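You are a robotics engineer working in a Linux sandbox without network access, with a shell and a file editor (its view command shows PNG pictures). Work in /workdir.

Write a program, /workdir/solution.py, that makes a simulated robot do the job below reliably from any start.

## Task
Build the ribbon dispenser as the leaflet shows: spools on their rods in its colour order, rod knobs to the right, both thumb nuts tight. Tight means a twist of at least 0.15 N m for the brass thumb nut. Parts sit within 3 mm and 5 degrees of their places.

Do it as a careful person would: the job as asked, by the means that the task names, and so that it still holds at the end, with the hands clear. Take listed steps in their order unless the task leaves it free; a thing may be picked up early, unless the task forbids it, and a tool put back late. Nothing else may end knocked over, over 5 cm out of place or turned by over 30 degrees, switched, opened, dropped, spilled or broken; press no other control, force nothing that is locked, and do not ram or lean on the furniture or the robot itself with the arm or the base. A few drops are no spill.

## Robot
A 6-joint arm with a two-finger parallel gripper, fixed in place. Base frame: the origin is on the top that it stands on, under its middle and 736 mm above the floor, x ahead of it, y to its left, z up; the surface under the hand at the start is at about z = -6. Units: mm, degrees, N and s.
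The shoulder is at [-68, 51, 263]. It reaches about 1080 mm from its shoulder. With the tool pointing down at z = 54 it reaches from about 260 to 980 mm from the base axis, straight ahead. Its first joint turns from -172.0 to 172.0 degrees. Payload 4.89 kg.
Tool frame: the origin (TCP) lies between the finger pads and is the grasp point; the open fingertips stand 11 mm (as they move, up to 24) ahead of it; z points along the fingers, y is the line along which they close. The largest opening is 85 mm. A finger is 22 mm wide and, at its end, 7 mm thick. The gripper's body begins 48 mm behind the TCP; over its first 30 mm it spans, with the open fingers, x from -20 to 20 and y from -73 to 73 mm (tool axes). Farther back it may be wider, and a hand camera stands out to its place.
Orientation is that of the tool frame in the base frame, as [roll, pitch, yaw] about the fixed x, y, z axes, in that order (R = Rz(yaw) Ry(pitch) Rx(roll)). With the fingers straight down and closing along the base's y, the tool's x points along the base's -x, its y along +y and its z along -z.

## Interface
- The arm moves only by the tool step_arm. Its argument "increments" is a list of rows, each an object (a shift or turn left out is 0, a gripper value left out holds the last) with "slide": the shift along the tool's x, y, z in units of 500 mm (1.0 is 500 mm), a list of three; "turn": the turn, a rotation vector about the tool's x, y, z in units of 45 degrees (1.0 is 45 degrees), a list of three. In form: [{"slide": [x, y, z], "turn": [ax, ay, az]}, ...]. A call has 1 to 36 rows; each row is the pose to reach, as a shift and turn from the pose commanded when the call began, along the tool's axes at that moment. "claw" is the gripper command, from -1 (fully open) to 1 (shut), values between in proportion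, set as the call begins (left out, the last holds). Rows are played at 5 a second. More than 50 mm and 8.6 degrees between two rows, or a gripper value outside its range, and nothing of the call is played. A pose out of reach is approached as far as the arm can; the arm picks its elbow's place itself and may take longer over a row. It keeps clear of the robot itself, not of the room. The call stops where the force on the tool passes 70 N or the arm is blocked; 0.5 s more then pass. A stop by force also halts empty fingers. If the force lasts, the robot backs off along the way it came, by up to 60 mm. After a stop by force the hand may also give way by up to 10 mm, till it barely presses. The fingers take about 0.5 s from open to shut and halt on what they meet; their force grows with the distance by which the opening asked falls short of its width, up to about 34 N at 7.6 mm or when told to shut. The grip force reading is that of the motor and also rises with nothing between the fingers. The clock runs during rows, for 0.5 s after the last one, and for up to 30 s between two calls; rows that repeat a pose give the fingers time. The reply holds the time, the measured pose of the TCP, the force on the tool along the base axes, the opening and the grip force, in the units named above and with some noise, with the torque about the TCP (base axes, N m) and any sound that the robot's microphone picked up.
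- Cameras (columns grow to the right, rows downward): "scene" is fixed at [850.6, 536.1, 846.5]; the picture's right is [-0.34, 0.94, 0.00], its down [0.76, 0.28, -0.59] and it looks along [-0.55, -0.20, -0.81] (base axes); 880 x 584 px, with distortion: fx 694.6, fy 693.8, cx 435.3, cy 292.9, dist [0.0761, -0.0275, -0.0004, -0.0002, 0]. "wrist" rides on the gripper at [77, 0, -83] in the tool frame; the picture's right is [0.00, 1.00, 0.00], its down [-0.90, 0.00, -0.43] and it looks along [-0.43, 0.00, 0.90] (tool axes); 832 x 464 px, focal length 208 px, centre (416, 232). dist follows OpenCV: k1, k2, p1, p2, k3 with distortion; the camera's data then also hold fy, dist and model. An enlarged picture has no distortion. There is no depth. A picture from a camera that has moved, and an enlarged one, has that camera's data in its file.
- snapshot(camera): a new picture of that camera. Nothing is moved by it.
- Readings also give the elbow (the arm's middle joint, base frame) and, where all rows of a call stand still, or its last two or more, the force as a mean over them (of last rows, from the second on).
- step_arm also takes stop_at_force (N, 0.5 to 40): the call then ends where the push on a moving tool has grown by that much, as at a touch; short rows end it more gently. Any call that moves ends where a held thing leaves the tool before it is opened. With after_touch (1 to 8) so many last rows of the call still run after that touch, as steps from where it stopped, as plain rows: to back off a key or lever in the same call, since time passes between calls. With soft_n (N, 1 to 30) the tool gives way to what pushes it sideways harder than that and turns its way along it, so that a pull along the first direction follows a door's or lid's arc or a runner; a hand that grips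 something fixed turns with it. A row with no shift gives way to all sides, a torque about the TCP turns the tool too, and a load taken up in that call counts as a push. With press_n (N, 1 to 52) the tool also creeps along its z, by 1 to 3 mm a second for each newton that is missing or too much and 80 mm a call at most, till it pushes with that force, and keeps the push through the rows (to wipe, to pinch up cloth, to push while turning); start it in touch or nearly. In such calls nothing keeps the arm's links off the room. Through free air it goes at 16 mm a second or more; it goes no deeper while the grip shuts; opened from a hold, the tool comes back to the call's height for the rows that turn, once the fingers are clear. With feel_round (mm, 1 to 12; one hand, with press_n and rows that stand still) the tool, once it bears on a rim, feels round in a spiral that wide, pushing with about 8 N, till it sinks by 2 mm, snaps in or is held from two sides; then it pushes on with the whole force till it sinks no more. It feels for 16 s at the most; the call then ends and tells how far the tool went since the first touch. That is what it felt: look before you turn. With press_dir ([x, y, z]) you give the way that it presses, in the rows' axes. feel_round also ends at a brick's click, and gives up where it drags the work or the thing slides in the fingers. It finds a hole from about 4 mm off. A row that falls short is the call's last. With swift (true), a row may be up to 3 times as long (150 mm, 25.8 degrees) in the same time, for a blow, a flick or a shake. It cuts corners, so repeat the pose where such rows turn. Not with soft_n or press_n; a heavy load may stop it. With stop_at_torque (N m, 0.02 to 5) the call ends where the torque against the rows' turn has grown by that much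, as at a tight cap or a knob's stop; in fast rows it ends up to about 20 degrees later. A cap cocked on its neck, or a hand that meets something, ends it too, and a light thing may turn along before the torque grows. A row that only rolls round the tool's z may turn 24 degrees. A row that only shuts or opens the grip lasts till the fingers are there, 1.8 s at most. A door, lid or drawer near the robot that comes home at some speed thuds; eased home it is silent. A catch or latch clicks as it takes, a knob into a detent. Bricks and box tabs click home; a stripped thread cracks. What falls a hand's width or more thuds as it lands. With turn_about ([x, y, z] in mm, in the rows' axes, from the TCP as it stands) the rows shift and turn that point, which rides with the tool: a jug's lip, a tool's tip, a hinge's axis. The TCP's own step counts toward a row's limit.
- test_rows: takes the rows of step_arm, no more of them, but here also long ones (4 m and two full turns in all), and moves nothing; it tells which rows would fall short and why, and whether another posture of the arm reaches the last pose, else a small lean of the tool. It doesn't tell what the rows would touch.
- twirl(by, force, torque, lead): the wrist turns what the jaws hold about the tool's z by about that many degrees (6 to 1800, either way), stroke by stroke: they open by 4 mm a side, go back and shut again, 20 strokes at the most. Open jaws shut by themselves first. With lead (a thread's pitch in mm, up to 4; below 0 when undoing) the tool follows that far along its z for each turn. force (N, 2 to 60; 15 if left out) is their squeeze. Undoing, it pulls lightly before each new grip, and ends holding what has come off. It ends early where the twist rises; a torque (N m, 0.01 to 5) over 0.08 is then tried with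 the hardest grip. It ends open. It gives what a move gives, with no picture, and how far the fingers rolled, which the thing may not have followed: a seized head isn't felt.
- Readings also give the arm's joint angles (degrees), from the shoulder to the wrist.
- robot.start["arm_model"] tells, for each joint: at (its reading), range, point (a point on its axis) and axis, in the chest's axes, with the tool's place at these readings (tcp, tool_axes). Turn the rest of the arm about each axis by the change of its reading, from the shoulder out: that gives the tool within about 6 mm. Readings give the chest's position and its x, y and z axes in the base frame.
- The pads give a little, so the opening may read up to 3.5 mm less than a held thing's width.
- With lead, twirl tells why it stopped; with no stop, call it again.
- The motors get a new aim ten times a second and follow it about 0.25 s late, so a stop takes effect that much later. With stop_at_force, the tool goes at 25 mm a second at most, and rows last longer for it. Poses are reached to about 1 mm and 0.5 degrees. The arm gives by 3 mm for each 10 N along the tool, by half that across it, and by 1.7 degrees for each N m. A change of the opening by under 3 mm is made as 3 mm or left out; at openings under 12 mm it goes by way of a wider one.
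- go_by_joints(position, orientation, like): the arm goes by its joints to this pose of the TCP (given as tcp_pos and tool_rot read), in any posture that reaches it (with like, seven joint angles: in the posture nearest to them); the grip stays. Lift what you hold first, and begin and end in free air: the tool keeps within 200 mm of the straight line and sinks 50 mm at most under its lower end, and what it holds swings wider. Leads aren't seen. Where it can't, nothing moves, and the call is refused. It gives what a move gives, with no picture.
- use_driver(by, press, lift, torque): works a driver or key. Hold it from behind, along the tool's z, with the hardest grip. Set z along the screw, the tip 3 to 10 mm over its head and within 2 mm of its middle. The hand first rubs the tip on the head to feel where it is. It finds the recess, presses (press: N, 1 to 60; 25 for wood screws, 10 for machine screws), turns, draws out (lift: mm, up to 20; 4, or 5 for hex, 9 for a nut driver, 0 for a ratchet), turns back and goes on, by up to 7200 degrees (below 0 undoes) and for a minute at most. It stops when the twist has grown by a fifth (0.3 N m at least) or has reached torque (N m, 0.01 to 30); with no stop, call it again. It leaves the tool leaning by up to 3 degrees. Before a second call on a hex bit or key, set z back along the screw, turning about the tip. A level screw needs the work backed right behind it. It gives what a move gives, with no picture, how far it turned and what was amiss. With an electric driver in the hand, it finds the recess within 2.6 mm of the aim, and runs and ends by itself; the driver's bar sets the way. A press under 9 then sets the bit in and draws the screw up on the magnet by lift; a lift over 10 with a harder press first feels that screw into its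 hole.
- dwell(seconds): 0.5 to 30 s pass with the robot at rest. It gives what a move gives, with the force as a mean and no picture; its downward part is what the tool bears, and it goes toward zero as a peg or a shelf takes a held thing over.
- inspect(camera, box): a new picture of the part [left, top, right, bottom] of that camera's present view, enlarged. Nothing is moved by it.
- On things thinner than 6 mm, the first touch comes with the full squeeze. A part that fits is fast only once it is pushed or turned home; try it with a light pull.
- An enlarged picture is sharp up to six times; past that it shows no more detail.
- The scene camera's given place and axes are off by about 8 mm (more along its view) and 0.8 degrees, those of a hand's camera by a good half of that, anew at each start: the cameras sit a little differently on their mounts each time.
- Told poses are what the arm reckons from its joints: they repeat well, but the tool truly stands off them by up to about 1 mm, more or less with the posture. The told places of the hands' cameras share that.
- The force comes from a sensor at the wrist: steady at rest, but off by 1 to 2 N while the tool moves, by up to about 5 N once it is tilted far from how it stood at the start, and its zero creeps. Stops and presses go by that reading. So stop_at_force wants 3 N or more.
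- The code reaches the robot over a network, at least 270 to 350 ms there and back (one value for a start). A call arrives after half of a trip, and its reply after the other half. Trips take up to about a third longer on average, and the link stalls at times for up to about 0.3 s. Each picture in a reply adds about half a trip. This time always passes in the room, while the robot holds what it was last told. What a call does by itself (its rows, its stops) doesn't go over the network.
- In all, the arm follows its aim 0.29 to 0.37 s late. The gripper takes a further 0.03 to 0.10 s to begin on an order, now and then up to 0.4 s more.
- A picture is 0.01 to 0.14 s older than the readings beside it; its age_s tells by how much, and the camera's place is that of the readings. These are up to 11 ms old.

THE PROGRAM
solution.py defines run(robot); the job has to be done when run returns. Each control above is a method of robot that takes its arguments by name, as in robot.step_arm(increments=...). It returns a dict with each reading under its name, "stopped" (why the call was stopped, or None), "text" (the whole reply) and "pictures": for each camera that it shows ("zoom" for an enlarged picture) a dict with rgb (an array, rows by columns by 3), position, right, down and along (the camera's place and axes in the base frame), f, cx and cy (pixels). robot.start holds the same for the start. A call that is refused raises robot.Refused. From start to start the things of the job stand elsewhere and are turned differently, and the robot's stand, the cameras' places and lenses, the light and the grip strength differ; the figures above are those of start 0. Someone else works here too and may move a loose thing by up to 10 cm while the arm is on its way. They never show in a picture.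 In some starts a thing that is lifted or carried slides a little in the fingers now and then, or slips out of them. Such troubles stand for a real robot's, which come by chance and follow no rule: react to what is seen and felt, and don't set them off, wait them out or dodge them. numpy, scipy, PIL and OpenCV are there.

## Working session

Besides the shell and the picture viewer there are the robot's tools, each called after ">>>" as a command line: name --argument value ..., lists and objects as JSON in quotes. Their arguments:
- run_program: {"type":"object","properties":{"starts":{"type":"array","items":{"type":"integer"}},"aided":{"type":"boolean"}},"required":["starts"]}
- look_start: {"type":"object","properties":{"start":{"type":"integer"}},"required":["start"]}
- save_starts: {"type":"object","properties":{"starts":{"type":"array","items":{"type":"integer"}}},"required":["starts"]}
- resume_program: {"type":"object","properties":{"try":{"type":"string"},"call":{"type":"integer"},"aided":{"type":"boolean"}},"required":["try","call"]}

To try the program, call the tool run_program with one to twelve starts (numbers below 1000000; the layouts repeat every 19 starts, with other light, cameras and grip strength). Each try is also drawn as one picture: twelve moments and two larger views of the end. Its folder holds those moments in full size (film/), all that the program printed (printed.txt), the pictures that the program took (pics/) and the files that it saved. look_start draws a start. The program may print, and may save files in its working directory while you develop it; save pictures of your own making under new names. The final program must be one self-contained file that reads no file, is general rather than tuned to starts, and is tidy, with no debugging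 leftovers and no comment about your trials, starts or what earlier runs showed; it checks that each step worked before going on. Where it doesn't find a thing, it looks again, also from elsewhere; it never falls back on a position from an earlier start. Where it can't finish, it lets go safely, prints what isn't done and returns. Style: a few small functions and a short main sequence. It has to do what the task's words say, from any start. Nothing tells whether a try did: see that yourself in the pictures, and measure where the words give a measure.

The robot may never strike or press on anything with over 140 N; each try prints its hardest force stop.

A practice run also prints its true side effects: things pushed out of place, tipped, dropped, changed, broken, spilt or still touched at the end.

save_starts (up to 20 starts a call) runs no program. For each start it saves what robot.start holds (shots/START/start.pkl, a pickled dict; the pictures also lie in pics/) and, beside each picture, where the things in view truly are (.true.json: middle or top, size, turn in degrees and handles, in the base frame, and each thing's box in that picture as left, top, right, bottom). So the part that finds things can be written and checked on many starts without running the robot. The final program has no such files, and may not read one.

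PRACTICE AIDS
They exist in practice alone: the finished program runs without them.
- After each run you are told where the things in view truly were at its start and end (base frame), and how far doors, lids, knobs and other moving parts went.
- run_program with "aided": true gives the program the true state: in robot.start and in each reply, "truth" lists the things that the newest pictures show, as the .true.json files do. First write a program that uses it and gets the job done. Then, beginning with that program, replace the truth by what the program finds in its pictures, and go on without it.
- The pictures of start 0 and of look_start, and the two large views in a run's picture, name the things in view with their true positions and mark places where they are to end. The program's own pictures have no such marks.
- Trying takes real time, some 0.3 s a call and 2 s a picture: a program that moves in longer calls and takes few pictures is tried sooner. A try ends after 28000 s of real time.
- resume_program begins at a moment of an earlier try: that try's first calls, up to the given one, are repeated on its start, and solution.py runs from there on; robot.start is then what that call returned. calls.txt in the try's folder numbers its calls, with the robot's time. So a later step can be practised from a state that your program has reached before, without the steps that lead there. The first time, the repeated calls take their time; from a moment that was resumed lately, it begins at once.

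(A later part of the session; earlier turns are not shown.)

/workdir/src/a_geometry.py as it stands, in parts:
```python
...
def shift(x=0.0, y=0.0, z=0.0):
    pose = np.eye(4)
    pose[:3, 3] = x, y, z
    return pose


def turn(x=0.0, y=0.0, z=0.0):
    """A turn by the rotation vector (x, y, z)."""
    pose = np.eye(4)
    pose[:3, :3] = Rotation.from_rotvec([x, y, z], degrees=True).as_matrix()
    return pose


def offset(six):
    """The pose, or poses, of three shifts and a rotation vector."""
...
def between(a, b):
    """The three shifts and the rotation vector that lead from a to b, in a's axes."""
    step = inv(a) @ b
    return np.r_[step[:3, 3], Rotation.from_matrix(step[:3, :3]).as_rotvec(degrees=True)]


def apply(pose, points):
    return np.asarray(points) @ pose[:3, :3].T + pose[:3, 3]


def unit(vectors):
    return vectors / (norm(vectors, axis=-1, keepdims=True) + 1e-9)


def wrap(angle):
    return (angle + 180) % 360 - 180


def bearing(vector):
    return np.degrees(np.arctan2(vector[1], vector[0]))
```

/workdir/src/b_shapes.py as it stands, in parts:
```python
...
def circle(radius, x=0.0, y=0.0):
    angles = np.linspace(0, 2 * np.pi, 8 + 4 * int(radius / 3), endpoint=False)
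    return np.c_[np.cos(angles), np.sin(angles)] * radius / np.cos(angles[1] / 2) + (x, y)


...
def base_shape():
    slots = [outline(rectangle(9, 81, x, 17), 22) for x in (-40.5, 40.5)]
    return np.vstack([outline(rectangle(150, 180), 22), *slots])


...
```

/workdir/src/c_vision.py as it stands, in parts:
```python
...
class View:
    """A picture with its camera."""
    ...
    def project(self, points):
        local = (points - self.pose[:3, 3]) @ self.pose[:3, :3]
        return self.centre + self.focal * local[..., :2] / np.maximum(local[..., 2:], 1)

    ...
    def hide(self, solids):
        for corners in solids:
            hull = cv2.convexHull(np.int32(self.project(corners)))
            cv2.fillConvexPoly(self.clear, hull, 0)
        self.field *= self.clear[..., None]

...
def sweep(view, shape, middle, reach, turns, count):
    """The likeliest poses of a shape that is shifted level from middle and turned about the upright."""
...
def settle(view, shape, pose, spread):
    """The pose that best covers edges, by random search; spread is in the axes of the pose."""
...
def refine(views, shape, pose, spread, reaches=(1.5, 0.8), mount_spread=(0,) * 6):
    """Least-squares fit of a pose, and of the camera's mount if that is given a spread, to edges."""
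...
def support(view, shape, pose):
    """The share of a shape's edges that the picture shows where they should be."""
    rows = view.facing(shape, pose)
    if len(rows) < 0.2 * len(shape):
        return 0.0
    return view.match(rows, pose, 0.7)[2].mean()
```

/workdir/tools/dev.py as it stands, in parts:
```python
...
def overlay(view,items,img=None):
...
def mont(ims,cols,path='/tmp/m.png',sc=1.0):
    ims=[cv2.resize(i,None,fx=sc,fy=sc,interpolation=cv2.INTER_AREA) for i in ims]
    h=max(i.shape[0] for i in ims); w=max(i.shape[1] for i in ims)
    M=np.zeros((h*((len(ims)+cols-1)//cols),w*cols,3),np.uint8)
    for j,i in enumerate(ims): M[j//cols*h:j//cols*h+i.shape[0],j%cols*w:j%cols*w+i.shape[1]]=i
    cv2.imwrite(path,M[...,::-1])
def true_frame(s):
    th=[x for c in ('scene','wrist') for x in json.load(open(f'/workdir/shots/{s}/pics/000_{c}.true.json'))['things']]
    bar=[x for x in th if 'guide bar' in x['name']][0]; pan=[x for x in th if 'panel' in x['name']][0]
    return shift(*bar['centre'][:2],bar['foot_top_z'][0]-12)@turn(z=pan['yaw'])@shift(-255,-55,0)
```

```bash
cd /workdir && cat > src/d_arm.py <<'E'


# ---------------------------------------------------------------- the arm

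class Trouble(Exception):
    """A step has not worked."""


def pointing(heading, lean=0.0):
    """Fingers down, camera towards heading; a positive lean tips the hand away from the camera's side."""
    return turn(z=heading) @ turn(x=180) @ turn(y=lean)


def fingertip(opening):
    """How far the fingertips stand ahead of the TCP."""
    return np.sqrt(57.15 ** 2 - (opening / 2 - 6) ** 2) - 33


def block(xs, ys, zs):
    return np.array(list(itertools.product(xs, ys, zs)), float)


def finger_solids(opening):
    """The corners of the pads, fingers and links, in the tool frame."""
    half, tip = opening / 2, fingertip(opening)
    pad = block((-11, 11), (half, half + 7.5), (tip - 38, tip))
    finger = block((-8, 8), (half, half + 14), (tip - 48, tip - 9))
    links = np.vstack([block((-19.5, 19.5), (half, half + 31), (tip - 56, tip - 38)),
                       block((-19.5, 19.5), (6, 45 + half * 0.65), (-85,))])
    return [solid * (1, side, 1) for solid in (pad, finger, links) for side in (1, -1)]


def homeward(point):
    """The heading at which the last joint stands in the middle of its range."""
    return bearing(point) + 180 - np.degrees(np.arcsin(78 / max(norm(point[:2]), 78)))


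def heading_and_tilt(pose):
    """A tool pose's heading, counted from where the last joint is centred, and its tilt as a rotation vector."""
    axis = np.cross((0, 0, -1), pose[:3, 2])
    tilt = unit(axis) * np.degrees(np.arctan2(norm(axis), -pose[2, 2]))
    home = homeward(pose[:3, 3])
    return np.r_[home + wrap(bearing((turn(*-tilt) @ pose)[:, 0]) - home), tilt]


def line_of_poses(start, goal, step):
    a, b = (np.r_[pose[:3, 3], heading_and_tilt(pose)] for pose in (start, goal))
    count = int(max(norm(b[:3] - a[:3]) / step, (abs(b[3] - a[3]) + norm(b[4:] - a[4:])) / 8.4)) + 1
    return [shift(*p[:3]) @ turn(*p[4:]) @ pointing(p[3]) for p in np.linspace(a, b, count + 1)[1:]]


class Arm:
    """Moves to poses given in the base frame and takes pictures with the hand's camera."""

    def __init__(self, robot):
        self.robot, self.reply = robot, robot.start
        self.aim = self.pose
        self.lens = View(robot.start["pictures"]["wrist"])
        self.camera, self.mount = inv(self.pose) @ self.lens.told, np.eye(4)

    @property
    def pose(self):
        pose = shift(*self.reply["tcp_pos"])
        pose[:3, :3] = Rotation.from_euler("xyz", self.reply["tool_rot"], degrees=True).as_matrix()
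        return pose

    @property
    def opening(self):
        return self.reply["opening"]

    def play(self, steps, opening=None, **options):
        """Plays shifts and turns from the present aim; tells whether something stopped them."""
        if opening is not None:
            options["claw"] = 1 - 2 * opening / 85
        rows = [{"slide": (step[:3] / 500).tolist(), "turn": (step[3:] / 45).tolist()} for step in steps]
        self.reply = self.robot.step_arm(increments=rows, **options)
        short = "out of reach" in self.reply["text"]
        self.aim = self.pose if short or self.reply["stopped"] else self.aim @ offset(steps[-1])
        if short:
            raise Trouble("a pose is out of reach")
        return bool(self.reply["stopped"])

    def go(self, *goals, step=45.0, rest=0, **options):
        """Goes through goals on straight lines; tells whether something stopped it."""
        poses = line_of_poses(self.aim, goals[0], step)
        for corner, goal in zip(goals, goals[1:]):
            poses += [corner] + line_of_poses(corner, goal, step)
        poses += poses[-1:] * rest
        while poses:
            steps = [between(self.aim, pose) for pose in poses[:36]]
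            steps = list(itertools.takewhile(lambda step: norm(step[3:]) < 170, steps))
            if self.play(steps, **options):
                return True
            poses = poses[len(steps):]
        return False

    def look(self, middle, reach):
        """An enlarged picture of what lies within reach of a point."""
        self.lens.pose = self.pose @ self.camera @ self.mount
        corners = self.lens.project(middle + np.c_[circle(reach), np.zeros(len(circle(reach)))])
        size = np.array(self.lens.rgb.shape[1::-1])
        low = np.clip(corners.min(0), 0, size - 80)
        high = np.clip(corners.max(0), low + 80, size)
        reply = self.robot.inspect(camera="wrist", box=[int(value) for value in (*low, *high)])
        view = View(reply["pictures"]["zoom"], self.mount)
        view.hide(apply(self.pose, solid) for solid in finger_solids(self.opening))
        return view
E
cat > src/x_debug.py <<'E'


# ---- debug
import pickle
LOG=[]
_look=Arm.look
def _dlook(self,*a,**k):
    _insp=self.robot.inspect
    got={}
    class R:
        def __getattr__(s,n): return getattr(rb,n)
        def inspect(s,**kw):
            got['r']=rb.inspect(**kw); return got['r']
    rb=self.robot; self.robot=R()
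    try: v=_look(self,*a,**k)
    finally: self.robot=rb
    p=dict(got['r']['pictures']['zoom']); p.update(tool=self.pose,opening=self.opening,mount=self.mount,truth=got['r'].get('truth'))
    p['rgb']=cv2.imencode('.png',p['rgb'])[1]
    v.number=len(LOG); LOG.append(p)
    with open('log.pkl','ab') as f: pickle.dump(p,f)
    return v
Arm.look=_dlook
np.set_printoptions(suppress=True,precision=2,linewidth=200)
E
cat > /tmp/run.py <<'E'
def run(robot):
    arm=Arm(robot); B=base_shape()
    h,w=robot.start['pictures']['scene']['rgb'].shape[:2]
    v=View(robot.inspect(camera='scene',box=[0,0,w,h])['pictures']['zoom'])
    q=sweep(v,B,shift(400,0,0),600,range(0,360,4),1)[0]
    q=settle(v,B,q,(5,5,6,0,0,2)); print(support(v,B,q))
    c=q[:3,3]+(0,0,22); home=homeward(c)
    def gaze(p,head,lean,d): return shift(*p)@pointing(head,lean)@shift(-65,0,83-d)
    first=gaze(c,home-90,-25,210)
    arm.go(shift(z=400-arm.aim[2,3])@arm.aim, shift(z=400-first[2,3])@first)
    for dh,lean in ((-90,-25),(-90,25),(0,0),(90,25),(90,-25)):
        arm.go(gaze(c,home+dh,lean,210),rest=2); arm.look(c,130); print(arm.reply['joint angles'])
    yaw=bearing(q[:,0])
    for x,y in ((-170,-40),(0,-100),(170,-40)):
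        p=apply(q,(x,y,20)); arm.go(gaze(p,yaw+270,0,340),rest=2); arm.look(p,190)
    r=robot.test_rows(increments=[{'slide':[0,0,0.1]},{'slide':[0,-1.9,0]},{'slide':[0,1.0,0.4]}]); print(r)
    r=robot.test_rows(increments=[{'slide':[0,0,0.1]},{'slide':[0,0.1,0]}]); print(r)
E
cat src/[a-x]_*.py /tmp/run.py > solution.py
```

```text
(no output)
```

>>> run_program --starts '[1,5,9,11,12,16,18,8]'

```text
start 1: the program crashed; ended at 26 s after 13 calls; force stops 0; side effects: none; picture: runs/015_start1/film.png
truly, at the start (base frame, mm): green side panel middle [91.0, 360.0, 36.0], turned 48.0 degrees; green side panel middle [128.0, 401.0, 36.0], turned 48.0 degrees; spool rod middle [328.0, 610.0, 21.0], turned -132.0 degrees; spool rod middle [365.0, 651.0, 21.0], turned -132.0 degrees; pink ribbon spool middle [160.0, 258.0, 15.0], turned 48.0 degrees; red ribbon spool middle [482.0, 594.0, 15.0], turned 48.0 degrees; yellow ribbon spool middle [479.0, 462.0, 15.0], turned 48.0 degrees; teal ribbon spool middle [249.0, 246.0, 15.0], turned -18.0 degrees; purple ribbon spool middle [419.0, 523.0, 15.0], turned 48.0 degrees; blue ribbon spool middle [217.0, 328.0, 15.0], turned 48.0 degrees; guide bar middle [399.0, 695.0, 21.0], turned 138.0 degrees; brass thumb nut middle [338.0, 312.0, 12.0], turned -66.0 degrees; brass thumb nut middle [410.0, 425.0, 12.0], turned -107.0 degrees; dispenser base middle [269.0, 469.0, 29.0], turned 48.0 degrees; cream work board middle [288.0, 452.0, 9.0], turned 48.0 degrees
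truly, at the end (base frame, mm): green side panel middle [91.0, 360.0, 36.0], turned 48.0 degrees; green side panel middle [128.0, 401.0, 36.0], turned 48.0 degrees; spool rod middle [328.0, 610.0, 21.0], turned -132.0 degrees; spool rod middle [365.0, 651.0, 21.0], turned -132.0 degrees; pink ribbon spool middle [160.0, 258.0, 15.0], turned 48.0 degrees; red ribbon spool middle [482.0, 594.0, 15.0], turned 48.0 degrees; yellow ribbon spool middle [479.0, 462.0, 15.0], turned 48.0 degrees; teal ribbon spool middle [249.0, 246.0, 15.0], turned -18.0 degrees; purple ribbon spool middle [419.0, 523.0, 15.0], turned 48.0 degrees; blue ribbon spool middle [217.0, 328.0, 15.0], turned 48.0 degrees; guide bar middle [399.0, 695.0, 21.0], turned 138.0 degrees; brass thumb nut middle [338.0, 312.0, 12.0], turned -66.0 degrees; brass thumb nut middle [410.0, 425.0, 12.0], turned -107.0 degrees; dispenser base middle [269.0, 469.0, 29.0], turned 48.0 degrees; cream work board middle [288.0, 452.0, 9.0], turned 48.0 degrees; leaflet middle [100.0, 713.0, 131.0], turned 47.0 degrees
0.9566929133858267
[64.3, 18.1, 0.0, 113.7, 126.9, 114.6, 101.2]
[28.6, 18.6, 0.0, 122.2, 129.3, 67.7, 61.9]
[53.6, 21.7, 0.0, 108.8, 130.5, 90.0, -0.6]
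[76.1, 29.1, 0.0, 105.5, 124.7, 113.1, -66.2]
[42.0, 12.3, 0.0, 121.5, 128.4, 65.8, -103.4]
Traceback (most recent call last):
  File "solution.py", line 454, in run
    p=apply(q,(x,y,20)); arm.go(gaze(p,yaw+270,0,340),rest=2); arm.look(p,190)
                         ~~~~~~^^^^^^^^^^^^^^^^^^^^^^^^^^^^^^
  File "solution.py", line 401, in go
    if self.play(steps, **options):
       ~~~~~~~~~^^^^^^^^^^^^^^^^^^
  File "solution.py", line 389, in play
    raise Trouble("a pose is out of reach")
<run_path>.Trouble: a pose is out of reach

start 5: the program ran to its end; ended at 35 s after 20 calls; force stops 0; side effects: none; picture: runs/015_start5/film.png
truly, at the start (base frame, mm): green side panel middle [82.0, 374.0, 37.0], turned 48.0 degrees; green side panel middle [119.0, 415.0, 37.0], turned 48.0 degrees; spool rod middle [319.0, 624.0, 22.0], turned -132.0 degrees; spool rod middle [356.0, 664.0, 22.0], turned -132.0 degrees; pink ribbon spool middle [151.0, 271.0, 16.0], turned 48.0 degrees; red ribbon spool middle [458.0, 597.0, 16.0], turned 99.0 degrees; yellow ribbon spool middle [470.0, 475.0, 16.0], turned 48.0 degrees; teal ribbon spool middle [333.0, 267.0, 15.0], turned 37.0 degrees; purple ribbon spool middle [410.0, 536.0, 16.0], turned 48.0 degrees; blue ribbon spool middle [207.0, 342.0, 16.0], turned 48.0 degrees; guide bar middle [390.0, 708.0, 21.0], turned 138.0 degrees; brass thumb nut middle [289.0, 334.0, 12.0], turned -144.0 degrees; brass thumb nut middle [354.0, 388.0, 12.0], turned -178.0 degrees; leaflet middle [15.0, 648.0, 132.0], turned 43.0 degrees; dispenser base middle [260.0, 482.0, 30.0], turned 48.0 degrees; cream work board middle [279.0, 466.0, 10.0], turned 48.0 degrees
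truly, at the end (base frame, mm): green side panel middle [82.0, 374.0, 37.0], turned 48.0 degrees; green side panel middle [119.0, 415.0, 37.0], turned 48.0 degrees; spool rod middle [319.0, 624.0, 22.0], turned -132.0 degrees; spool rod middle [356.0, 664.0, 22.0], turned -132.0 degrees; pink ribbon spool middle [151.0, 271.0, 16.0], turned 48.0 degrees; red ribbon spool middle [458.0, 597.0, 16.0], turned 99.0 degrees; yellow ribbon spool middle [470.0, 475.0, 16.0], turned 48.0 degrees; teal ribbon spool middle [333.0, 267.0, 15.0], turned 37.0 degrees; purple ribbon spool middle [410.0, 536.0, 16.0], turned 48.0 degrees; blue ribbon spool middle [207.0, 342.0, 16.0], turned 48.0 degrees; guide bar middle [390.0, 708.0, 21.0], turned 138.0 degrees; brass thumb nut middle [289.0, 334.0, 12.0], turned -144.0 degrees; brass thumb nut middle [354.0, 388.0, 12.0], turned -178.0 degrees; dispenser base middle [260.0, 482.0, 30.0], turned 48.0 degrees; cream work board middle [279.0, 466.0, 10.0], turned 48.0 degrees; leaflet middle [15.0, 648.0, 132.0], turned 43.0 degrees
0.9724409448818898
[63.0, 21.3, 0.0, 112.7, 129.4, 114.4, 100.8]
[28.1, 22.4, 0.0, 120.6, 131.7, 67.3, 62.4]
[52.5, 24.7, 0.0, 107.5, 132.3, 90.1, -0.8]
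[74.6, 32.0, 0.0, 104.2, 126.6, 113.1, -66.6]
[41.3, 16.1, 0.0, 120.2, 130.8, 65.6, -103.2]
{'stopped': None, 'text': 'would fall short: row 2, 3 (row 2: joint 3 at its end (1 is at the shoulder); short by 734.0 mm and 0.0 degrees; no clear posture reaches the last pose from here; it does with the tool turned by [11.0, -10.0, 0.0] degrees about the base axes)', 'would fall short': 'row 2, 3 (row 2: joint 3 at its end (1 is at the shoulder); short by 734.0 mm and 0.0 degrees; no clear posture reaches the last pose from here; it does with the tool turned by [11.0, -10.0, 0.0] degrees about the base axes)', 'pictures': {}}
{'stopped': None, 'text': 'every row is in reach', 'every row is in reach': '', 'pictures': {}}

start 9: the program ran to its end; ended at 33 s after 20 calls; force stops 0; side effects: none; picture: runs/015_start9/film.png
truly, at the start (base frame, mm): green side panel middle [66.0, 375.0, 28.0], turned 52.0 degrees; green side panel middle [100.0, 418.0, 28.0], turned 52.0 degrees; spool rod middle [286.0, 639.0, 14.0], turned -128.0 degrees; spool rod middle [320.0, 682.0, 14.0], turned -128.0 degrees; pink ribbon spool middle [141.0, 277.0, 8.0], turned 52.0 degrees; red ribbon spool middle [441.0, 632.0, 8.0], turned 52.0 degrees; yellow ribbon spool middle [446.0, 501.0, 8.0], turned 52.0 degrees; teal ribbon spool middle [299.0, 242.0, 6.0], turned -171.0 degrees; purple ribbon spool middle [382.0, 557.0, 8.0], turned 52.0 degrees; blue ribbon spool middle [176.0, 343.0, 8.0], turned 128.0 degrees; guide bar middle [352.0, 728.0, 13.0], turned 142.0 degrees; brass thumb nut middle [312.0, 398.0, 4.0], turned -21.0 degrees; brass thumb nut middle [376.0, 429.0, 4.0], turned 52.0 degrees; dispenser base middle [237.0, 494.0, 22.0], turned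 52.0 degrees; cream work board middle [256.0, 479.0, 2.0], turned 52.0 degrees
truly, at the end (base frame, mm): green side panel middle [66.0, 375.0, 28.0], turned 52.0 degrees; green side panel middle [100.0, 418.0, 28.0], turned 52.0 degrees; spool rod middle [286.0, 639.0, 14.0], turned -128.0 degrees; spool rod middle [320.0, 682.0, 14.0], turned -128.0 degrees; pink ribbon spool middle [141.0, 277.0, 8.0], turned 52.0 degrees; red ribbon spool middle [441.0, 632.0, 8.0], turned 52.0 degrees; yellow ribbon spool middle [446.0, 501.0, 8.0], turned 52.0 degrees; teal ribbon spool middle [299.0, 242.0, 6.0], turned -171.0 degrees; purple ribbon spool middle [382.0, 557.0, 8.0], turned 52.0 degrees; blue ribbon spool middle [176.0, 343.0, 8.0], turned 128.0 degrees; guide bar middle [352.0, 728.0, 13.0], turned 142.0 degrees; brass thumb nut middle [312.0, 398.0, 4.0], turned -21.0 degrees; brass thumb nut middle [376.0, 429.0, 4.0], turned 52.0 degrees; dispenser base middle [237.0, 494.0, 22.0], turned 52.0 degrees; cream work board middle [256.0, 479.0, 2.0], turned 52.0 degrees; leaflet middle [32.0, 692.0, 123.0], turned 47.0 degrees
0.984251968503937
[66.7, 21.6, 0.0, 110.0, 127.2, 114.6, 100.6]
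[32.6, 22.2, 0.0, 118.5, 130.0, 67.2, 63.4]
[56.4, 25.2, 0.0, 104.5, 129.5, 89.9, -0.4]
[78.0, 32.1, 0.0, 101.7, 124.3, 113.3, -67.0]
[45.6, 16.4, 0.0, 117.4, 128.4, 65.7, -102.7]
{'stopped': None, 'text': 'would fall short: row 2, 3 (row 2: joint 3 at its end (1 is at the shoulder); short by 750.0 mm and 0.0 degrees; another posture of the arm reaches the last pose)', 'would fall short': 'row 2, 3 (row 2: joint 3 at its end (1 is at the shoulder); short by 750.0 mm and 0.0 degrees; another posture of the arm reaches the last pose)', 'pictures': {}}
{'stopped': None, 'text': 'every row is in reach', 'every row is in reach': '', 'pictures': {}}

start 11: the program crashed; ended at 26 s after 13 calls; force stops 0; side effects: none; picture: runs/015_start11/film.png
truly, at the start (base frame, mm): green side panel middle [76.0, 364.0, 36.0], turned 49.0 degrees; green side panel middle [113.0, 405.0, 36.0], turned 49.0 degrees; spool rod middle [311.0, 615.0, 22.0], turned -131.0 degrees; spool rod middle [347.0, 657.0, 22.0], turned -131.0 degrees; pink ribbon spool middle [146.0, 262.0, 16.0], turned 49.0 degrees; red ribbon spool middle [465.0, 600.0, 16.0], turned 49.0 degrees; yellow ribbon spool middle [463.0, 469.0, 16.0], turned 49.0 degrees; teal ribbon spool middle [327.0, 290.0, 16.0], turned 119.0 degrees; purple ribbon spool middle [403.0, 529.0, 16.0], turned 49.0 degrees; blue ribbon spool middle [202.0, 332.0, 16.0], turned 49.0 degrees; guide bar middle [381.0, 701.0, 21.0], turned 139.0 degrees; brass thumb nut middle [360.0, 378.0, 12.0], turned 1.0 degrees; brass thumb nut middle [381.0, 430.0, 12.0], turned -155.0 degrees; dispenser base middle [254.0, 474.0, 30.0], turned 49.0 degrees; cream work board middle [272.0, 457.0, 10.0], turned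 49.0 degrees
truly, at the end (base frame, mm): green side panel middle [76.0, 364.0, 36.0], turned 49.0 degrees; green side panel middle [113.0, 405.0, 36.0], turned 49.0 degrees; spool rod middle [311.0, 615.0, 22.0], turned -131.0 degrees; spool rod middle [347.0, 657.0, 22.0], turned -131.0 degrees; pink ribbon spool middle [146.0, 262.0, 16.0], turned 49.0 degrees; red ribbon spool middle [465.0, 600.0, 16.0], turned 49.0 degrees; yellow ribbon spool middle [463.0, 469.0, 16.0], turned 49.0 degrees; teal ribbon spool middle [327.0, 290.0, 16.0], turned 119.0 degrees; purple ribbon spool middle [403.0, 529.0, 16.0], turned 49.0 degrees; blue ribbon spool middle [202.0, 332.0, 16.0], turned 49.0 degrees; guide bar middle [381.0, 701.0, 21.0], turned 139.0 degrees; brass thumb nut middle [360.0, 378.0, 12.0], turned 1.0 degrees; brass thumb nut middle [381.0, 430.0, 12.0], turned -155.0 degrees; dispenser base middle [254.0, 474.0, 30.0], turned 49.0 degrees; cream work board middle [272.0, 457.0, 10.0], turned 49.0 degrees; leaflet middle [-7.0, 604.0, 131.0], turned 43.0 degrees
0.8779527559055118
[63.4, 17.7, 0.0, 114.8, 127.6, 114.6, 101.1]
[27.1, 18.3, 0.0, 123.2, 129.8, 67.6, 61.5]
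[52.4, 21.2, 0.0, 109.9, 131.1, 90.0, -1.0]
[75.4, 28.7, 0.0, 106.8, 125.7, 113.2, -66.1]
[40.6, 12.0, 0.0, 122.4, 128.4, 65.5, -103.8]
Traceback (most recent call last):
  File "solution.py", line 454, in run
    p=apply(q,(x,y,20)); arm.go(gaze(p,yaw+270,0,340),rest=2); arm.look(p,190)
                         ~~~~~~^^^^^^^^^^^^^^^^^^^^^^^^^^^^^^
  File "solution.py", line 401, in go
    if self.play(steps, **options):
       ~~~~~~~~~^^^^^^^^^^^^^^^^^^
  File "solution.py", line 389, in play
    raise Trouble("a pose is out of reach")
<run_path>.Trouble: a pose is out of reach

start 12: the program crashed; ended at 26 s after 13 calls; force stops 0; side effects: none; picture: runs/015_start12/film.png
truly, at the start (base frame, mm): green side panel middle [103.0, 353.0, 29.0], turned 47.0 degrees; green side panel middle [140.0, 393.0, 29.0], turned 47.0 degrees; spool rod middle [342.0, 600.0, 15.0], turned -133.0 degrees; spool rod middle [379.0, 641.0, 15.0], turned -133.0 degrees; pink ribbon spool middle [171.0, 250.0, 9.0], turned 47.0 degrees; red ribbon spool middle [500.0, 574.0, 9.0], turned -142.0 degrees; yellow ribbon spool middle [491.0, 451.0, 9.0], turned 47.0 degrees; teal ribbon spool middle [296.0, 170.0, 7.0], turned -37.0 degrees; purple ribbon spool middle [422.0, 526.0, 9.0], turned 128.0 degrees; blue ribbon spool middle [228.0, 319.0, 9.0], turned 47.0 degrees; guide bar middle [414.0, 685.0, 14.0], turned 137.0 degrees; brass thumb nut middle [347.0, 316.0, 5.0], turned -69.0 degrees; brass thumb nut middle [448.0, 386.0, 5.0], turned -146.0 degrees; cream work board middle [301.0, 443.0, 3.0], turned 47.0 degrees; dispenser base middle [282.0, 460.0, 23.0], turned 47.0 degrees
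truly, at the end (base frame, mm): green side panel middle [103.0, 353.0, 29.0], turned 47.0 degrees; green side panel middle [140.0, 393.0, 29.0], turned 47.0 degrees; spool rod middle [342.0, 600.0, 15.0], turned -133.0 degrees; spool rod middle [379.0, 641.0, 15.0], turned -133.0 degrees; pink ribbon spool middle [171.0, 250.0, 9.0], turned 47.0 degrees; red ribbon spool middle [500.0, 574.0, 9.0], turned -142.0 degrees; yellow ribbon spool middle [491.0, 451.0, 9.0], turned 47.0 degrees; teal ribbon spool middle [296.0, 170.0, 7.0], turned -37.0 degrees; purple ribbon spool middle [422.0, 526.0, 9.0], turned 128.0 degrees; blue ribbon spool middle [228.0, 319.0, 9.0], turned 47.0 degrees; guide bar middle [414.0, 685.0, 14.0], turned 137.0 degrees; brass thumb nut middle [347.0, 316.0, 5.0], turned -69.0 degrees; brass thumb nut middle [448.0, 386.0, 5.0], turned -146.0 degrees; dispenser base middle [282.0, 460.0, 23.0], turned 47.0 degrees; cream work board middle [301.0, 443.0, 3.0], turned 47.0 degrees; leaflet middle [72.0, 635.0, 124.0], turned 42.0 degrees
0.9606299212598425
[58.3, 20.6, 0.0, 114.3, 130.3, 114.7, 100.8]
[22.6, 21.7, 0.0, 122.2, 132.5, 67.5, 61.7]
[47.4, 24.1, 0.0, 108.9, 132.9, 89.8, -1.2]
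[69.9, 31.3, 0.0, 105.9, 127.5, 113.2, -66.9]
[35.8, 15.2, 0.0, 121.8, 131.3, 65.6, -103.7]
Traceback (most recent call last):
  File "solution.py", line 454, in run
    p=apply(q,(x,y,20)); arm.go(gaze(p,yaw+270,0,340),rest=2); arm.look(p,190)
                         ~~~~~~^^^^^^^^^^^^^^^^^^^^^^^^^^^^^^
  File "solution.py", line 401, in go
    if self.play(steps, **options):
       ~~~~~~~~~^^^^^^^^^^^^^^^^^^
  File "solution.py", line 389, in play
    raise Trouble("a pose is out of reach")
<run_path>.Trouble: a pose is out of reach

start 16: the program ran to its end; ended at 34 s after 20 calls; force stops 0; side effects: none; picture: runs/015_start16/film.png
truly, at the start (base frame, mm): green side panel middle [352.0, 179.0, 36.0], turned -1.0 degrees; green side panel middle [407.0, 178.0, 36.0], turned -1.0 degrees; spool rod middle [696.0, 163.0, 21.0], turned 179.0 degrees; spool rod middle [751.0, 162.0, 21.0], turned 179.0 degrees; pink ribbon spool middle [319.0, 60.0, 15.0], turned -1.0 degrees; red ribbon spool middle [784.0, 35.0, 15.0], turned -1.0 degrees; yellow ribbon spool middle [644.0, -61.0, 15.0], turned 25.0 degrees; teal ribbon spool middle [415.0, -84.0, 14.0], turned 92.0 degrees; purple ribbon spool middle [689.0, 37.0, 15.0], turned -1.0 degrees; blue ribbon spool middle [416.0, 26.0, 15.0], turned -157.0 degrees; guide bar middle [807.0, 165.0, 21.0], turned 89.0 degrees; brass thumb nut middle [535.0, -32.0, 12.0], turned 159.0 degrees; brass thumb nut middle [583.0, -35.0, 12.0], turned -1.0 degrees; dispenser base middle [551.0, 115.0, 29.0], turned -1.0 degrees; cream work board middle [550.0, 90.0, 9.0], turned -1.0 degrees; leaflet middle [572.0, 403.0, 131.0], turned 1.0 degrees
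truly, at the end (base frame, mm): green side panel middle [352.0, 179.0, 36.0], turned -1.0 degrees; green side panel middle [407.0, 178.0, 36.0], turned -1.0 degrees; spool rod middle [696.0, 163.0, 21.0], turned 179.0 degrees; spool rod middle [751.0, 162.0, 21.0], turned 179.0 degrees; pink ribbon spool middle [319.0, 60.0, 15.0], turned -1.0 degrees; red ribbon spool middle [784.0, 35.0, 15.0], turned -1.0 degrees; yellow ribbon spool middle [644.0, -61.0, 15.0], turned 25.0 degrees; teal ribbon spool middle [415.0, -84.0, 14.0], turned 92.0 degrees; purple ribbon spool middle [689.0, 37.0, 15.0], turned -1.0 degrees; blue ribbon spool middle [416.0, 26.0, 15.0], turned -157.0 degrees; guide bar middle [807.0, 165.0, 21.0], turned 89.0 degrees; brass thumb nut middle [535.0, -32.0, 12.0], turned 159.0 degrees; brass thumb nut middle [583.0, -35.0, 12.0], turned -1.0 degrees; dispenser base middle [551.0, 115.0, 29.0], turned -1.0 degrees; cream work board middle [550.0, 90.0, 9.0], turned -1.0 degrees; leaflet middle [572.0, 403.0, 131.0], turned 1.0 degrees
0.9212598425196851
[8.5, 18.4, 0.0, 114.7, 130.8, 114.8, 95.3]
[-26.0, 21.3, 0.0, 118.1, 126.4, 68.4, 57.9]
[-1.7, 22.7, 0.0, 107.7, 130.4, 90.0, -5.3]
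[20.7, 28.5, 0.0, 107.9, 128.6, 114.0, -71.4]
[-13.5, 14.1, 0.0, 118.9, 125.2, 66.2, -108.7]
{'stopped': None, 'text': 'would fall short: row 2, 3 (row 2: joint 3 at its end (1 is at the shoulder); short by 736.0 mm and 0.0 degrees; another posture of the arm reaches the last pose)', 'would fall short': 'row 2, 3 (row 2: joint 3 at its end (1 is at the shoulder); short by 736.0 mm and 0.0 degrees; another posture of the arm reaches the last pose)', 'pictures': {}}
{'stopped': None, 'text': 'every row is in reach', 'every row is in reach': '', 'pictures': {}}

start 18: the program crashed; ended at 27 s after 13 calls; force stops 0; side effects: none; picture: runs/015_start18/film.png
truly, at the start (base frame, mm): green side panel middle [134.0, 352.0, 31.0], turned 40.0 degrees; green side panel middle [176.0, 388.0, 31.0], turned 40.0 degrees; spool rod middle [402.0, 568.0, 16.0], turned -140.0 degrees; spool rod middle [444.0, 604.0, 16.0], turned -140.0 degrees; pink ribbon spool middle [189.0, 242.0, 10.0], turned 40.0 degrees; red ribbon spool middle [552.0, 507.0, 10.0], turned 166.0 degrees; yellow ribbon spool middle [532.0, 402.0, 10.0], turned 40.0 degrees; teal ribbon spool middle [324.0, 223.0, 10.0], turned 35.0 degrees; purple ribbon spool middle [481.0, 470.0, 10.0], turned 40.0 degrees; blue ribbon spool middle [262.0, 290.0, 10.0], turned 177.0 degrees; guide bar middle [484.0, 643.0, 16.0], turned 130.0 degrees; brass thumb nut middle [387.0, 260.0, 7.0], turned 52.0 degrees; brass thumb nut middle [475.0, 356.0, 7.0], turned -73.0 degrees; cream work board middle [342.0, 417.0, 4.0], turned 40.0 degrees; dispenser base middle [325.0, 436.0, 24.0], turned 40.0 degrees
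truly, at the end (base frame, mm): green side panel middle [134.0, 352.0, 31.0], turned 40.0 degrees; green side panel middle [176.0, 388.0, 31.0], turned 40.0 degrees; spool rod middle [402.0, 568.0, 16.0], turned -140.0 degrees; spool rod middle [444.0, 604.0, 16.0], turned -140.0 degrees; pink ribbon spool middle [189.0, 242.0, 10.0], turned 40.0 degrees; red ribbon spool middle [552.0, 507.0, 10.0], turned 166.0 degrees; yellow ribbon spool middle [532.0, 402.0, 10.0], turned 40.0 degrees; teal ribbon spool middle [324.0, 223.0, 10.0], turned 35.0 degrees; purple ribbon spool middle [481.0, 470.0, 10.0], turned 40.0 degrees; blue ribbon spool middle [262.0, 290.0, 10.0], turned 177.0 degrees; guide bar middle [484.0, 643.0, 16.0], turned 130.0 degrees; brass thumb nut middle [387.0, 260.0, 7.0], turned 52.0 degrees; brass thumb nut middle [475.0, 356.0, 7.0], turned -73.0 degrees; dispenser base middle [325.0, 436.0, 24.0], turned 40.0 degrees; cream work board middle [342.0, 417.0, 4.0], turned 40.0 degrees; leaflet middle [150.0, 653.0, 126.0], turned 44.0 degrees
0.9724409448818898
[54.2, 18.9, 0.0, 114.6, 129.3, 114.8, 100.1]
[18.5, 19.9, 0.0, 122.0, 130.2, 67.8, 61.4]
[43.4, 22.5, 0.0, 109.1, 131.6, 90.1, -1.4]
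[65.9, 29.7, 0.0, 106.4, 126.6, 113.2, -66.9]
[31.7, 13.4, 0.0, 121.7, 129.2, 65.6, -104.0]
Traceback (most recent call last):
  File "solution.py", line 454, in run
    p=apply(q,(x,y,20)); arm.go(gaze(p,yaw+270,0,340),rest=2); arm.look(p,190)
                         ~~~~~~^^^^^^^^^^^^^^^^^^^^^^^^^^^^^^
  File "solution.py", line 401, in go
    if self.play(steps, **options):
       ~~~~~~~~~^^^^^^^^^^^^^^^^^^
  File "solution.py", line 389, in play
    raise Trouble("a pose is out of reach")
<run_path>.Trouble: a pose is out of reach

start 8: the program ran to its end; ended at 33 s after 20 calls; force stops 0; side effects: none; picture: runs/015_start8/film.png
truly, at the start (base frame, mm): green side panel middle [347.0, 197.0, 29.0], turned 1.0 degrees; green side panel middle [402.0, 198.0, 29.0], turned 1.0 degrees; spool rod middle [692.0, 194.0, 14.0], turned -179.0 degrees; spool rod middle [747.0, 196.0, 14.0], turned -179.0 degrees; pink ribbon spool middle [320.0, 76.0, 8.0], turned 1.0 degrees; red ribbon spool middle [785.0, 70.0, 8.0], turned 1.0 degrees; yellow ribbon spool middle [687.0, -17.0, 8.0], turned 1.0 degrees; teal ribbon spool middle [413.0, -44.0, 8.0], turned 161.0 degrees; purple ribbon spool middle [690.0, 68.0, 8.0], turned 1.0 degrees; blue ribbon spool middle [399.0, 40.0, 8.0], turned 62.0 degrees; guide bar middle [802.0, 201.0, 14.0], turned 91.0 degrees; brass thumb nut middle [493.0, -11.0, 5.0], turned -99.0 degrees; brass thumb nut middle [586.0, -9.0, 5.0], turned 1.0 degrees
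truly, at the end (base frame, mm): green side panel middle [347.0, 197.0, 29.0], turned 1.0 degrees; green side panel middle [402.0, 198.0, 29.0], turned 1.0 degrees; spool rod middle [692.0, 194.0, 14.0], turned -179.0 degrees; spool rod middle [747.0, 196.0, 14.0], turned -179.0 degrees; pink ribbon spool middle [320.0, 76.0, 8.0], turned 1.0 degrees; red ribbon spool middle [785.0, 70.0, 8.0], turned 1.0 degrees; yellow ribbon spool middle [687.0, -17.0, 8.0], turned 1.0 degrees; teal ribbon spool middle [413.0, -44.0, 8.0], turned 161.0 degrees; purple ribbon spool middle [690.0, 68.0, 8.0], turned 1.0 degrees; blue ribbon spool middle [399.0, 40.0, 8.0], turned 62.0 degrees; guide bar middle [802.0, 201.0, 14.0], turned 91.0 degrees; brass thumb nut middle [493.0, -11.0, 5.0], turned -99.0 degrees; brass thumb nut middle [586.0, -9.0, 5.0], turned 1.0 degrees; dispenser base middle [548.0, 141.0, 22.0], turned 1.0 degrees; leaflet middle [659.0, 408.0, 124.0], turned 2.0 degrees; cream work board middle [549.0, 116.0, 2.0], turned 1.0 degrees
0.9488188976377953
[10.9, 20.0, 0.0, 116.4, 133.9, 114.8, 95.8]
[-24.1, 23.0, 0.0, 120.0, 130.2, 68.5, 58.0]
[0.5, 24.0, 0.0, 109.7, 133.6, 89.9, -5.2]
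[23.0, 30.3, 0.0, 109.1, 131.2, 113.7, -70.8]
[-11.5, 15.6, 0.0, 121.0, 128.9, 66.0, -108.8]
{'stopped': None, 'text': 'would fall short: row 2, 3 (row 2: joint 3 at its end (1 is at the shoulder); short by 725.0 mm and 0.0 degrees; another posture of the arm reaches the last pose)', 'would fall short': 'row 2, 3 (row 2: joint 3 at its end (1 is at the shoulder); short by 725.0 mm and 0.0 degrees; another posture of the arm reaches the last pose)', 'pictures': {}}
{'stopped': None, 'text': 'every row is in reach', 'every row is in reach': '', 'pictures': {}}
```

```bash
cd /workdir; ls runs; ls runs/015*
```

```text
002_start1
003_start1
004_start1
005_start1
006_start1
007_start1
008_start1
009_start1
010_start1
011_start1
012_start1
013_start1
014_start1
015_start1
015_start11
015_start12
015_start16
015_start18
015_start5
015_start8
015_start9
runs/015_start1:
calls.txt
film
film.png
log.pkl
pics
printed.txt
solution.py

runs/015_start11:
calls.txt
film
film.png
log.pkl
pics
printed.txt
solution.py

runs/015_start12:
calls.txt
film
film.png
log.pkl
pics
printed.txt
solution.py

runs/015_start16:
calls.txt
film
film.png
log.pkl
pics
printed.txt
solution.py

runs/015_start18:
calls.txt
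film
film.png
log.pkl
pics
printed.txt
solution.py

runs/015_start5:
calls.txt
film
film.png
log.pkl
pics
printed.txt
solution.py

runs/015_start8:
calls.txt
film
film.png
log.pkl
pics
printed.txt
solution.py

runs/015_start9:
calls.txt
film
film.png
log.pkl
pics
printed.txt
solution.py
```

```bash
cd /workdir && cat >> tools/dev.py <<'E'
def load(run):
    out=[]; f=open(f'/workdir/runs/{run}/log.pkl','rb')
    while True:
        try: out.append(pickle.load(f))
        except EOFError: return out
def mkview(p,mount=None):
    p=dict(p); p['rgb']=cv2.imdecode(p['rgb'],1)
    v=View(p,p['mount'] if mount is None else mount); v.hide(apply(p['tool'],s) for s in finger_solids(p['opening'])); v.tool=p['tool']
    return v
E
cat > /tmp/t2.py <<'E'
exec(open('/workdir/tools/dev.py').read())
st=pickle.load(open('/workdir/shots/1/start.pkl','rb')); print(st['arm_model'])
B=base_shape(); ims=[]; CAL={}
for s in (1,5,8,9,11,12,16,18):
    L=load(f'015_start{s}'); T=true_frame(s); t=time.time()
    V=[mkview(p) for p in L[:5]]; Q=[]
    for v in V:
        q=sweep(v,B,T@shift(10,10,5),60,(-4,0,4),1)[0]
        q=settle(v,B,q,(5,5,8,0,0,1.5)); q=refine([v],B,q,(5,5,6,1,1,2),(3,1.5)); Q.append(q)
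    A=np.vstack([np.c_[np.eye(3),-v.pose[:3,:3]] for v in V]); x=np.linalg.lstsq(A,np.concatenate([q[:3,3] for q in Q]),rcond=None)[0]
    V=[mkview(p,shift(*x[3:])) for p in L[:5]]
    q=refine(V,B,shift(*x[:3])@turn(z=bearing(Q[0][:,0])),(5,5,5,0,0,2),(4,2,1,0.7),(5,5,5,1,1,1))
    m=inv(V[0].told)@V[0].pose; CAL[s]=(m,q)
    print(s,'first',x[3:],'mount',between(np.eye(4),m),'base',between(T,q)[[0,1,2,5]],np.array([support(v,B,q) for v in V]),round(time.time()-t,1))
    print('    single',*[between(q,refine([v],B,q,(5,5,5,0,0,2)))[[0,1,2,5]] for v in V])
    if s in (11,18): ims+=[overlay(v,[(B,q)]) for v in V[:3]]
pickle.dump(CAL,open('/tmp/cal.pkl','wb'))
mont(ims,2)
E
python3 /tmp/t2.py
```

```text
{'at': [16.15, 3.0, 0.0, 102.74, 105.76, 90.0, 16.13], 'range': [[-170.0, 170.0], [-95.0, 112.0], [0.0, 0.0], [2.0, 164.0], [-66.0, 273.0], [-170.0, 170.0], [-175.0, 175.0]], 'point': [[60.0, 0.0, 0.0], [21.6, 132.6, 0.0], [21.6, 132.6, 0.0], [79.4, 12.9, 424.5], [441.8, 117.8, 318.2], [406.5, 239.8, 318.2], [502.6, 267.7, 218.2]], 'axis': [[0.0, 0.0, 1.0], [-0.2781, 0.9605, 0.0], [0.0, 0.0, 0.0], [-0.2781, 0.9605, 0.0], [0.2781, -0.9605, 0.0], [-0.9605, -0.2781, -0.0004], [0.0003, 0.0001, -1.0]], 'slides': [False, False, False, False, False, False, False], 'tcp': [502.6, 267.7, 76.1], 'tool_axes': [[-1.0, -0.0003, -0.0003], [-0.0003, 1.0, 0.0001], [0.0003, 0.0001, -1.0]]}
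1 first [ 7.79 -5.18  8.27] mount [ 7.25 -3.88  8.9   0.35 -0.02  0.38] base [ 0.62 -0.31 -0.61 -0.21] [0.96 0.94 0.93 0.94 0.98] 1.0
    single [-0.03  0.05  0.14  0.  ] [-0.01  0.21 -0.29 -0.01] [ 0.03 -0.13 -0.13  0.01] [-0.2   0.23  0.36  0.06] [ 0.07  0.05 -0.06  0.01]
5 first [ -2.22   5.69 -17.9 ] mount [-1.4   7.44 -8.76  0.14 -0.23  0.45] base [ 0.98 -2.76  5.52  0.05] [0.62 0.98 0.71 0.58 0.97] 1.0
    single [ 0.13 -1.09 -0.18  0.02] [-0.03 -0.01 -0.06 -0.  ] [-0.17  0.18  0.38  0.02] [ 0.02 -0.07 -0.02 -0.01] [ 0.03  0.03 -0.01  0.  ]
8 first [ 1.6  -1.48 -5.04] mount [ 1.44 -3.08 -5.24 -0.35  0.07 -0.06] base [ 0.58 -0.54 -0.91 -0.32] [0.96 0.99 0.97 0.89 0.99] 1.0
    single [-0.15 -0.06 -0.21 -0.02] [ 0.12 -0.08  0.26 -0.04] [ 0.01 -0.1  -0.17  0.02] [-0.03 -0.02 -0.06 -0.05] [0.02 0.04 0.01 0.05]
9 first [-2.79 -0.87 -6.76] mount [-1.07 -0.06 -6.5   0.19 -0.26 -0.42] base [-0.36  1.67 -0.42 -0.48] [0.96 0.98 0.96 0.92 0.99] 1.0
    single [ 0.02 -0.06 -0.07 -0.02] [ 0.01 -0.07  0.11  0.01] [-0.02  0.07  0.02 -0.02] [-0.02  0.06 -0.27 -0.01] [ 0.06 -0.05  0.06  0.02]
11 first [1.42 1.32 2.82] mount [ 1.79  0.29  2.08 -0.27 -0.11  0.04] base [ 0.21  1.68 -1.1  -0.56] [0.96 0.91 0.97 0.87 0.95] 1.2
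    single [-0.02 -0.33 -0.46 -0.1 ] [-0.17 -0.63  0.82  0.04] [ 0.01 -0.01  0.03 -0.04] [ 0.17 -0.62 -0.65 -0.13] [-0.09 -0.    0.08  0.18]
12 first [2.61 0.52 9.37] mount [ 2.19 -0.55  8.84 -0.33 -0.    0.31] base [ 0.3  -2.23 -1.06  0.1 ] [0.97 0.91 0.98 0.94 0.96] 1.1
    single [-0.05 -0.01 -0.18 -0.03] [ 0.17 -0.66  0.61 -0.04] [-0.02  0.01 -0.14 -0.01] [-0.15 -0.12 -0.1  -0.1 ] [0.1  0.05 0.03 0.09]
16 first [ 1.33 -2.75 -2.76] mount [ 1.74 -3.58 -2.74 -0.16 -0.18  0.2 ] base [-0.01  0.83 -0.85 -0.19] [0.95 0.99 0.93 0.8  0.98] 1.0
    single [-0.04  0.09  0.    0.04] [ 0.05 -0.18  0.23 -0.01] [ 0.01 -0.18 -0.42  0.  ] [-0.02 -0.24 -0.19 -0.04] [-0.01  0.02  0.07 -0.  ]
18 first [ 0.7   3.92 -0.46] mount [ 2.47  2.51 -0.45 -0.31 -0.53  0.16] base [ 0.44 -1.17 -0.69  0.2 ] [0.97 0.99 0.98 0.85 0.99] 1.0
    single [-0.03 -0.52 -0.79 -0.15] [ 0.08 -0.25  0.35 -0.03] [ 0.01 -0.02 -0.1  -0.01] [ 0.1  -0.61 -0.66 -0.15] [0.09 0.04 0.33 0.07]
```

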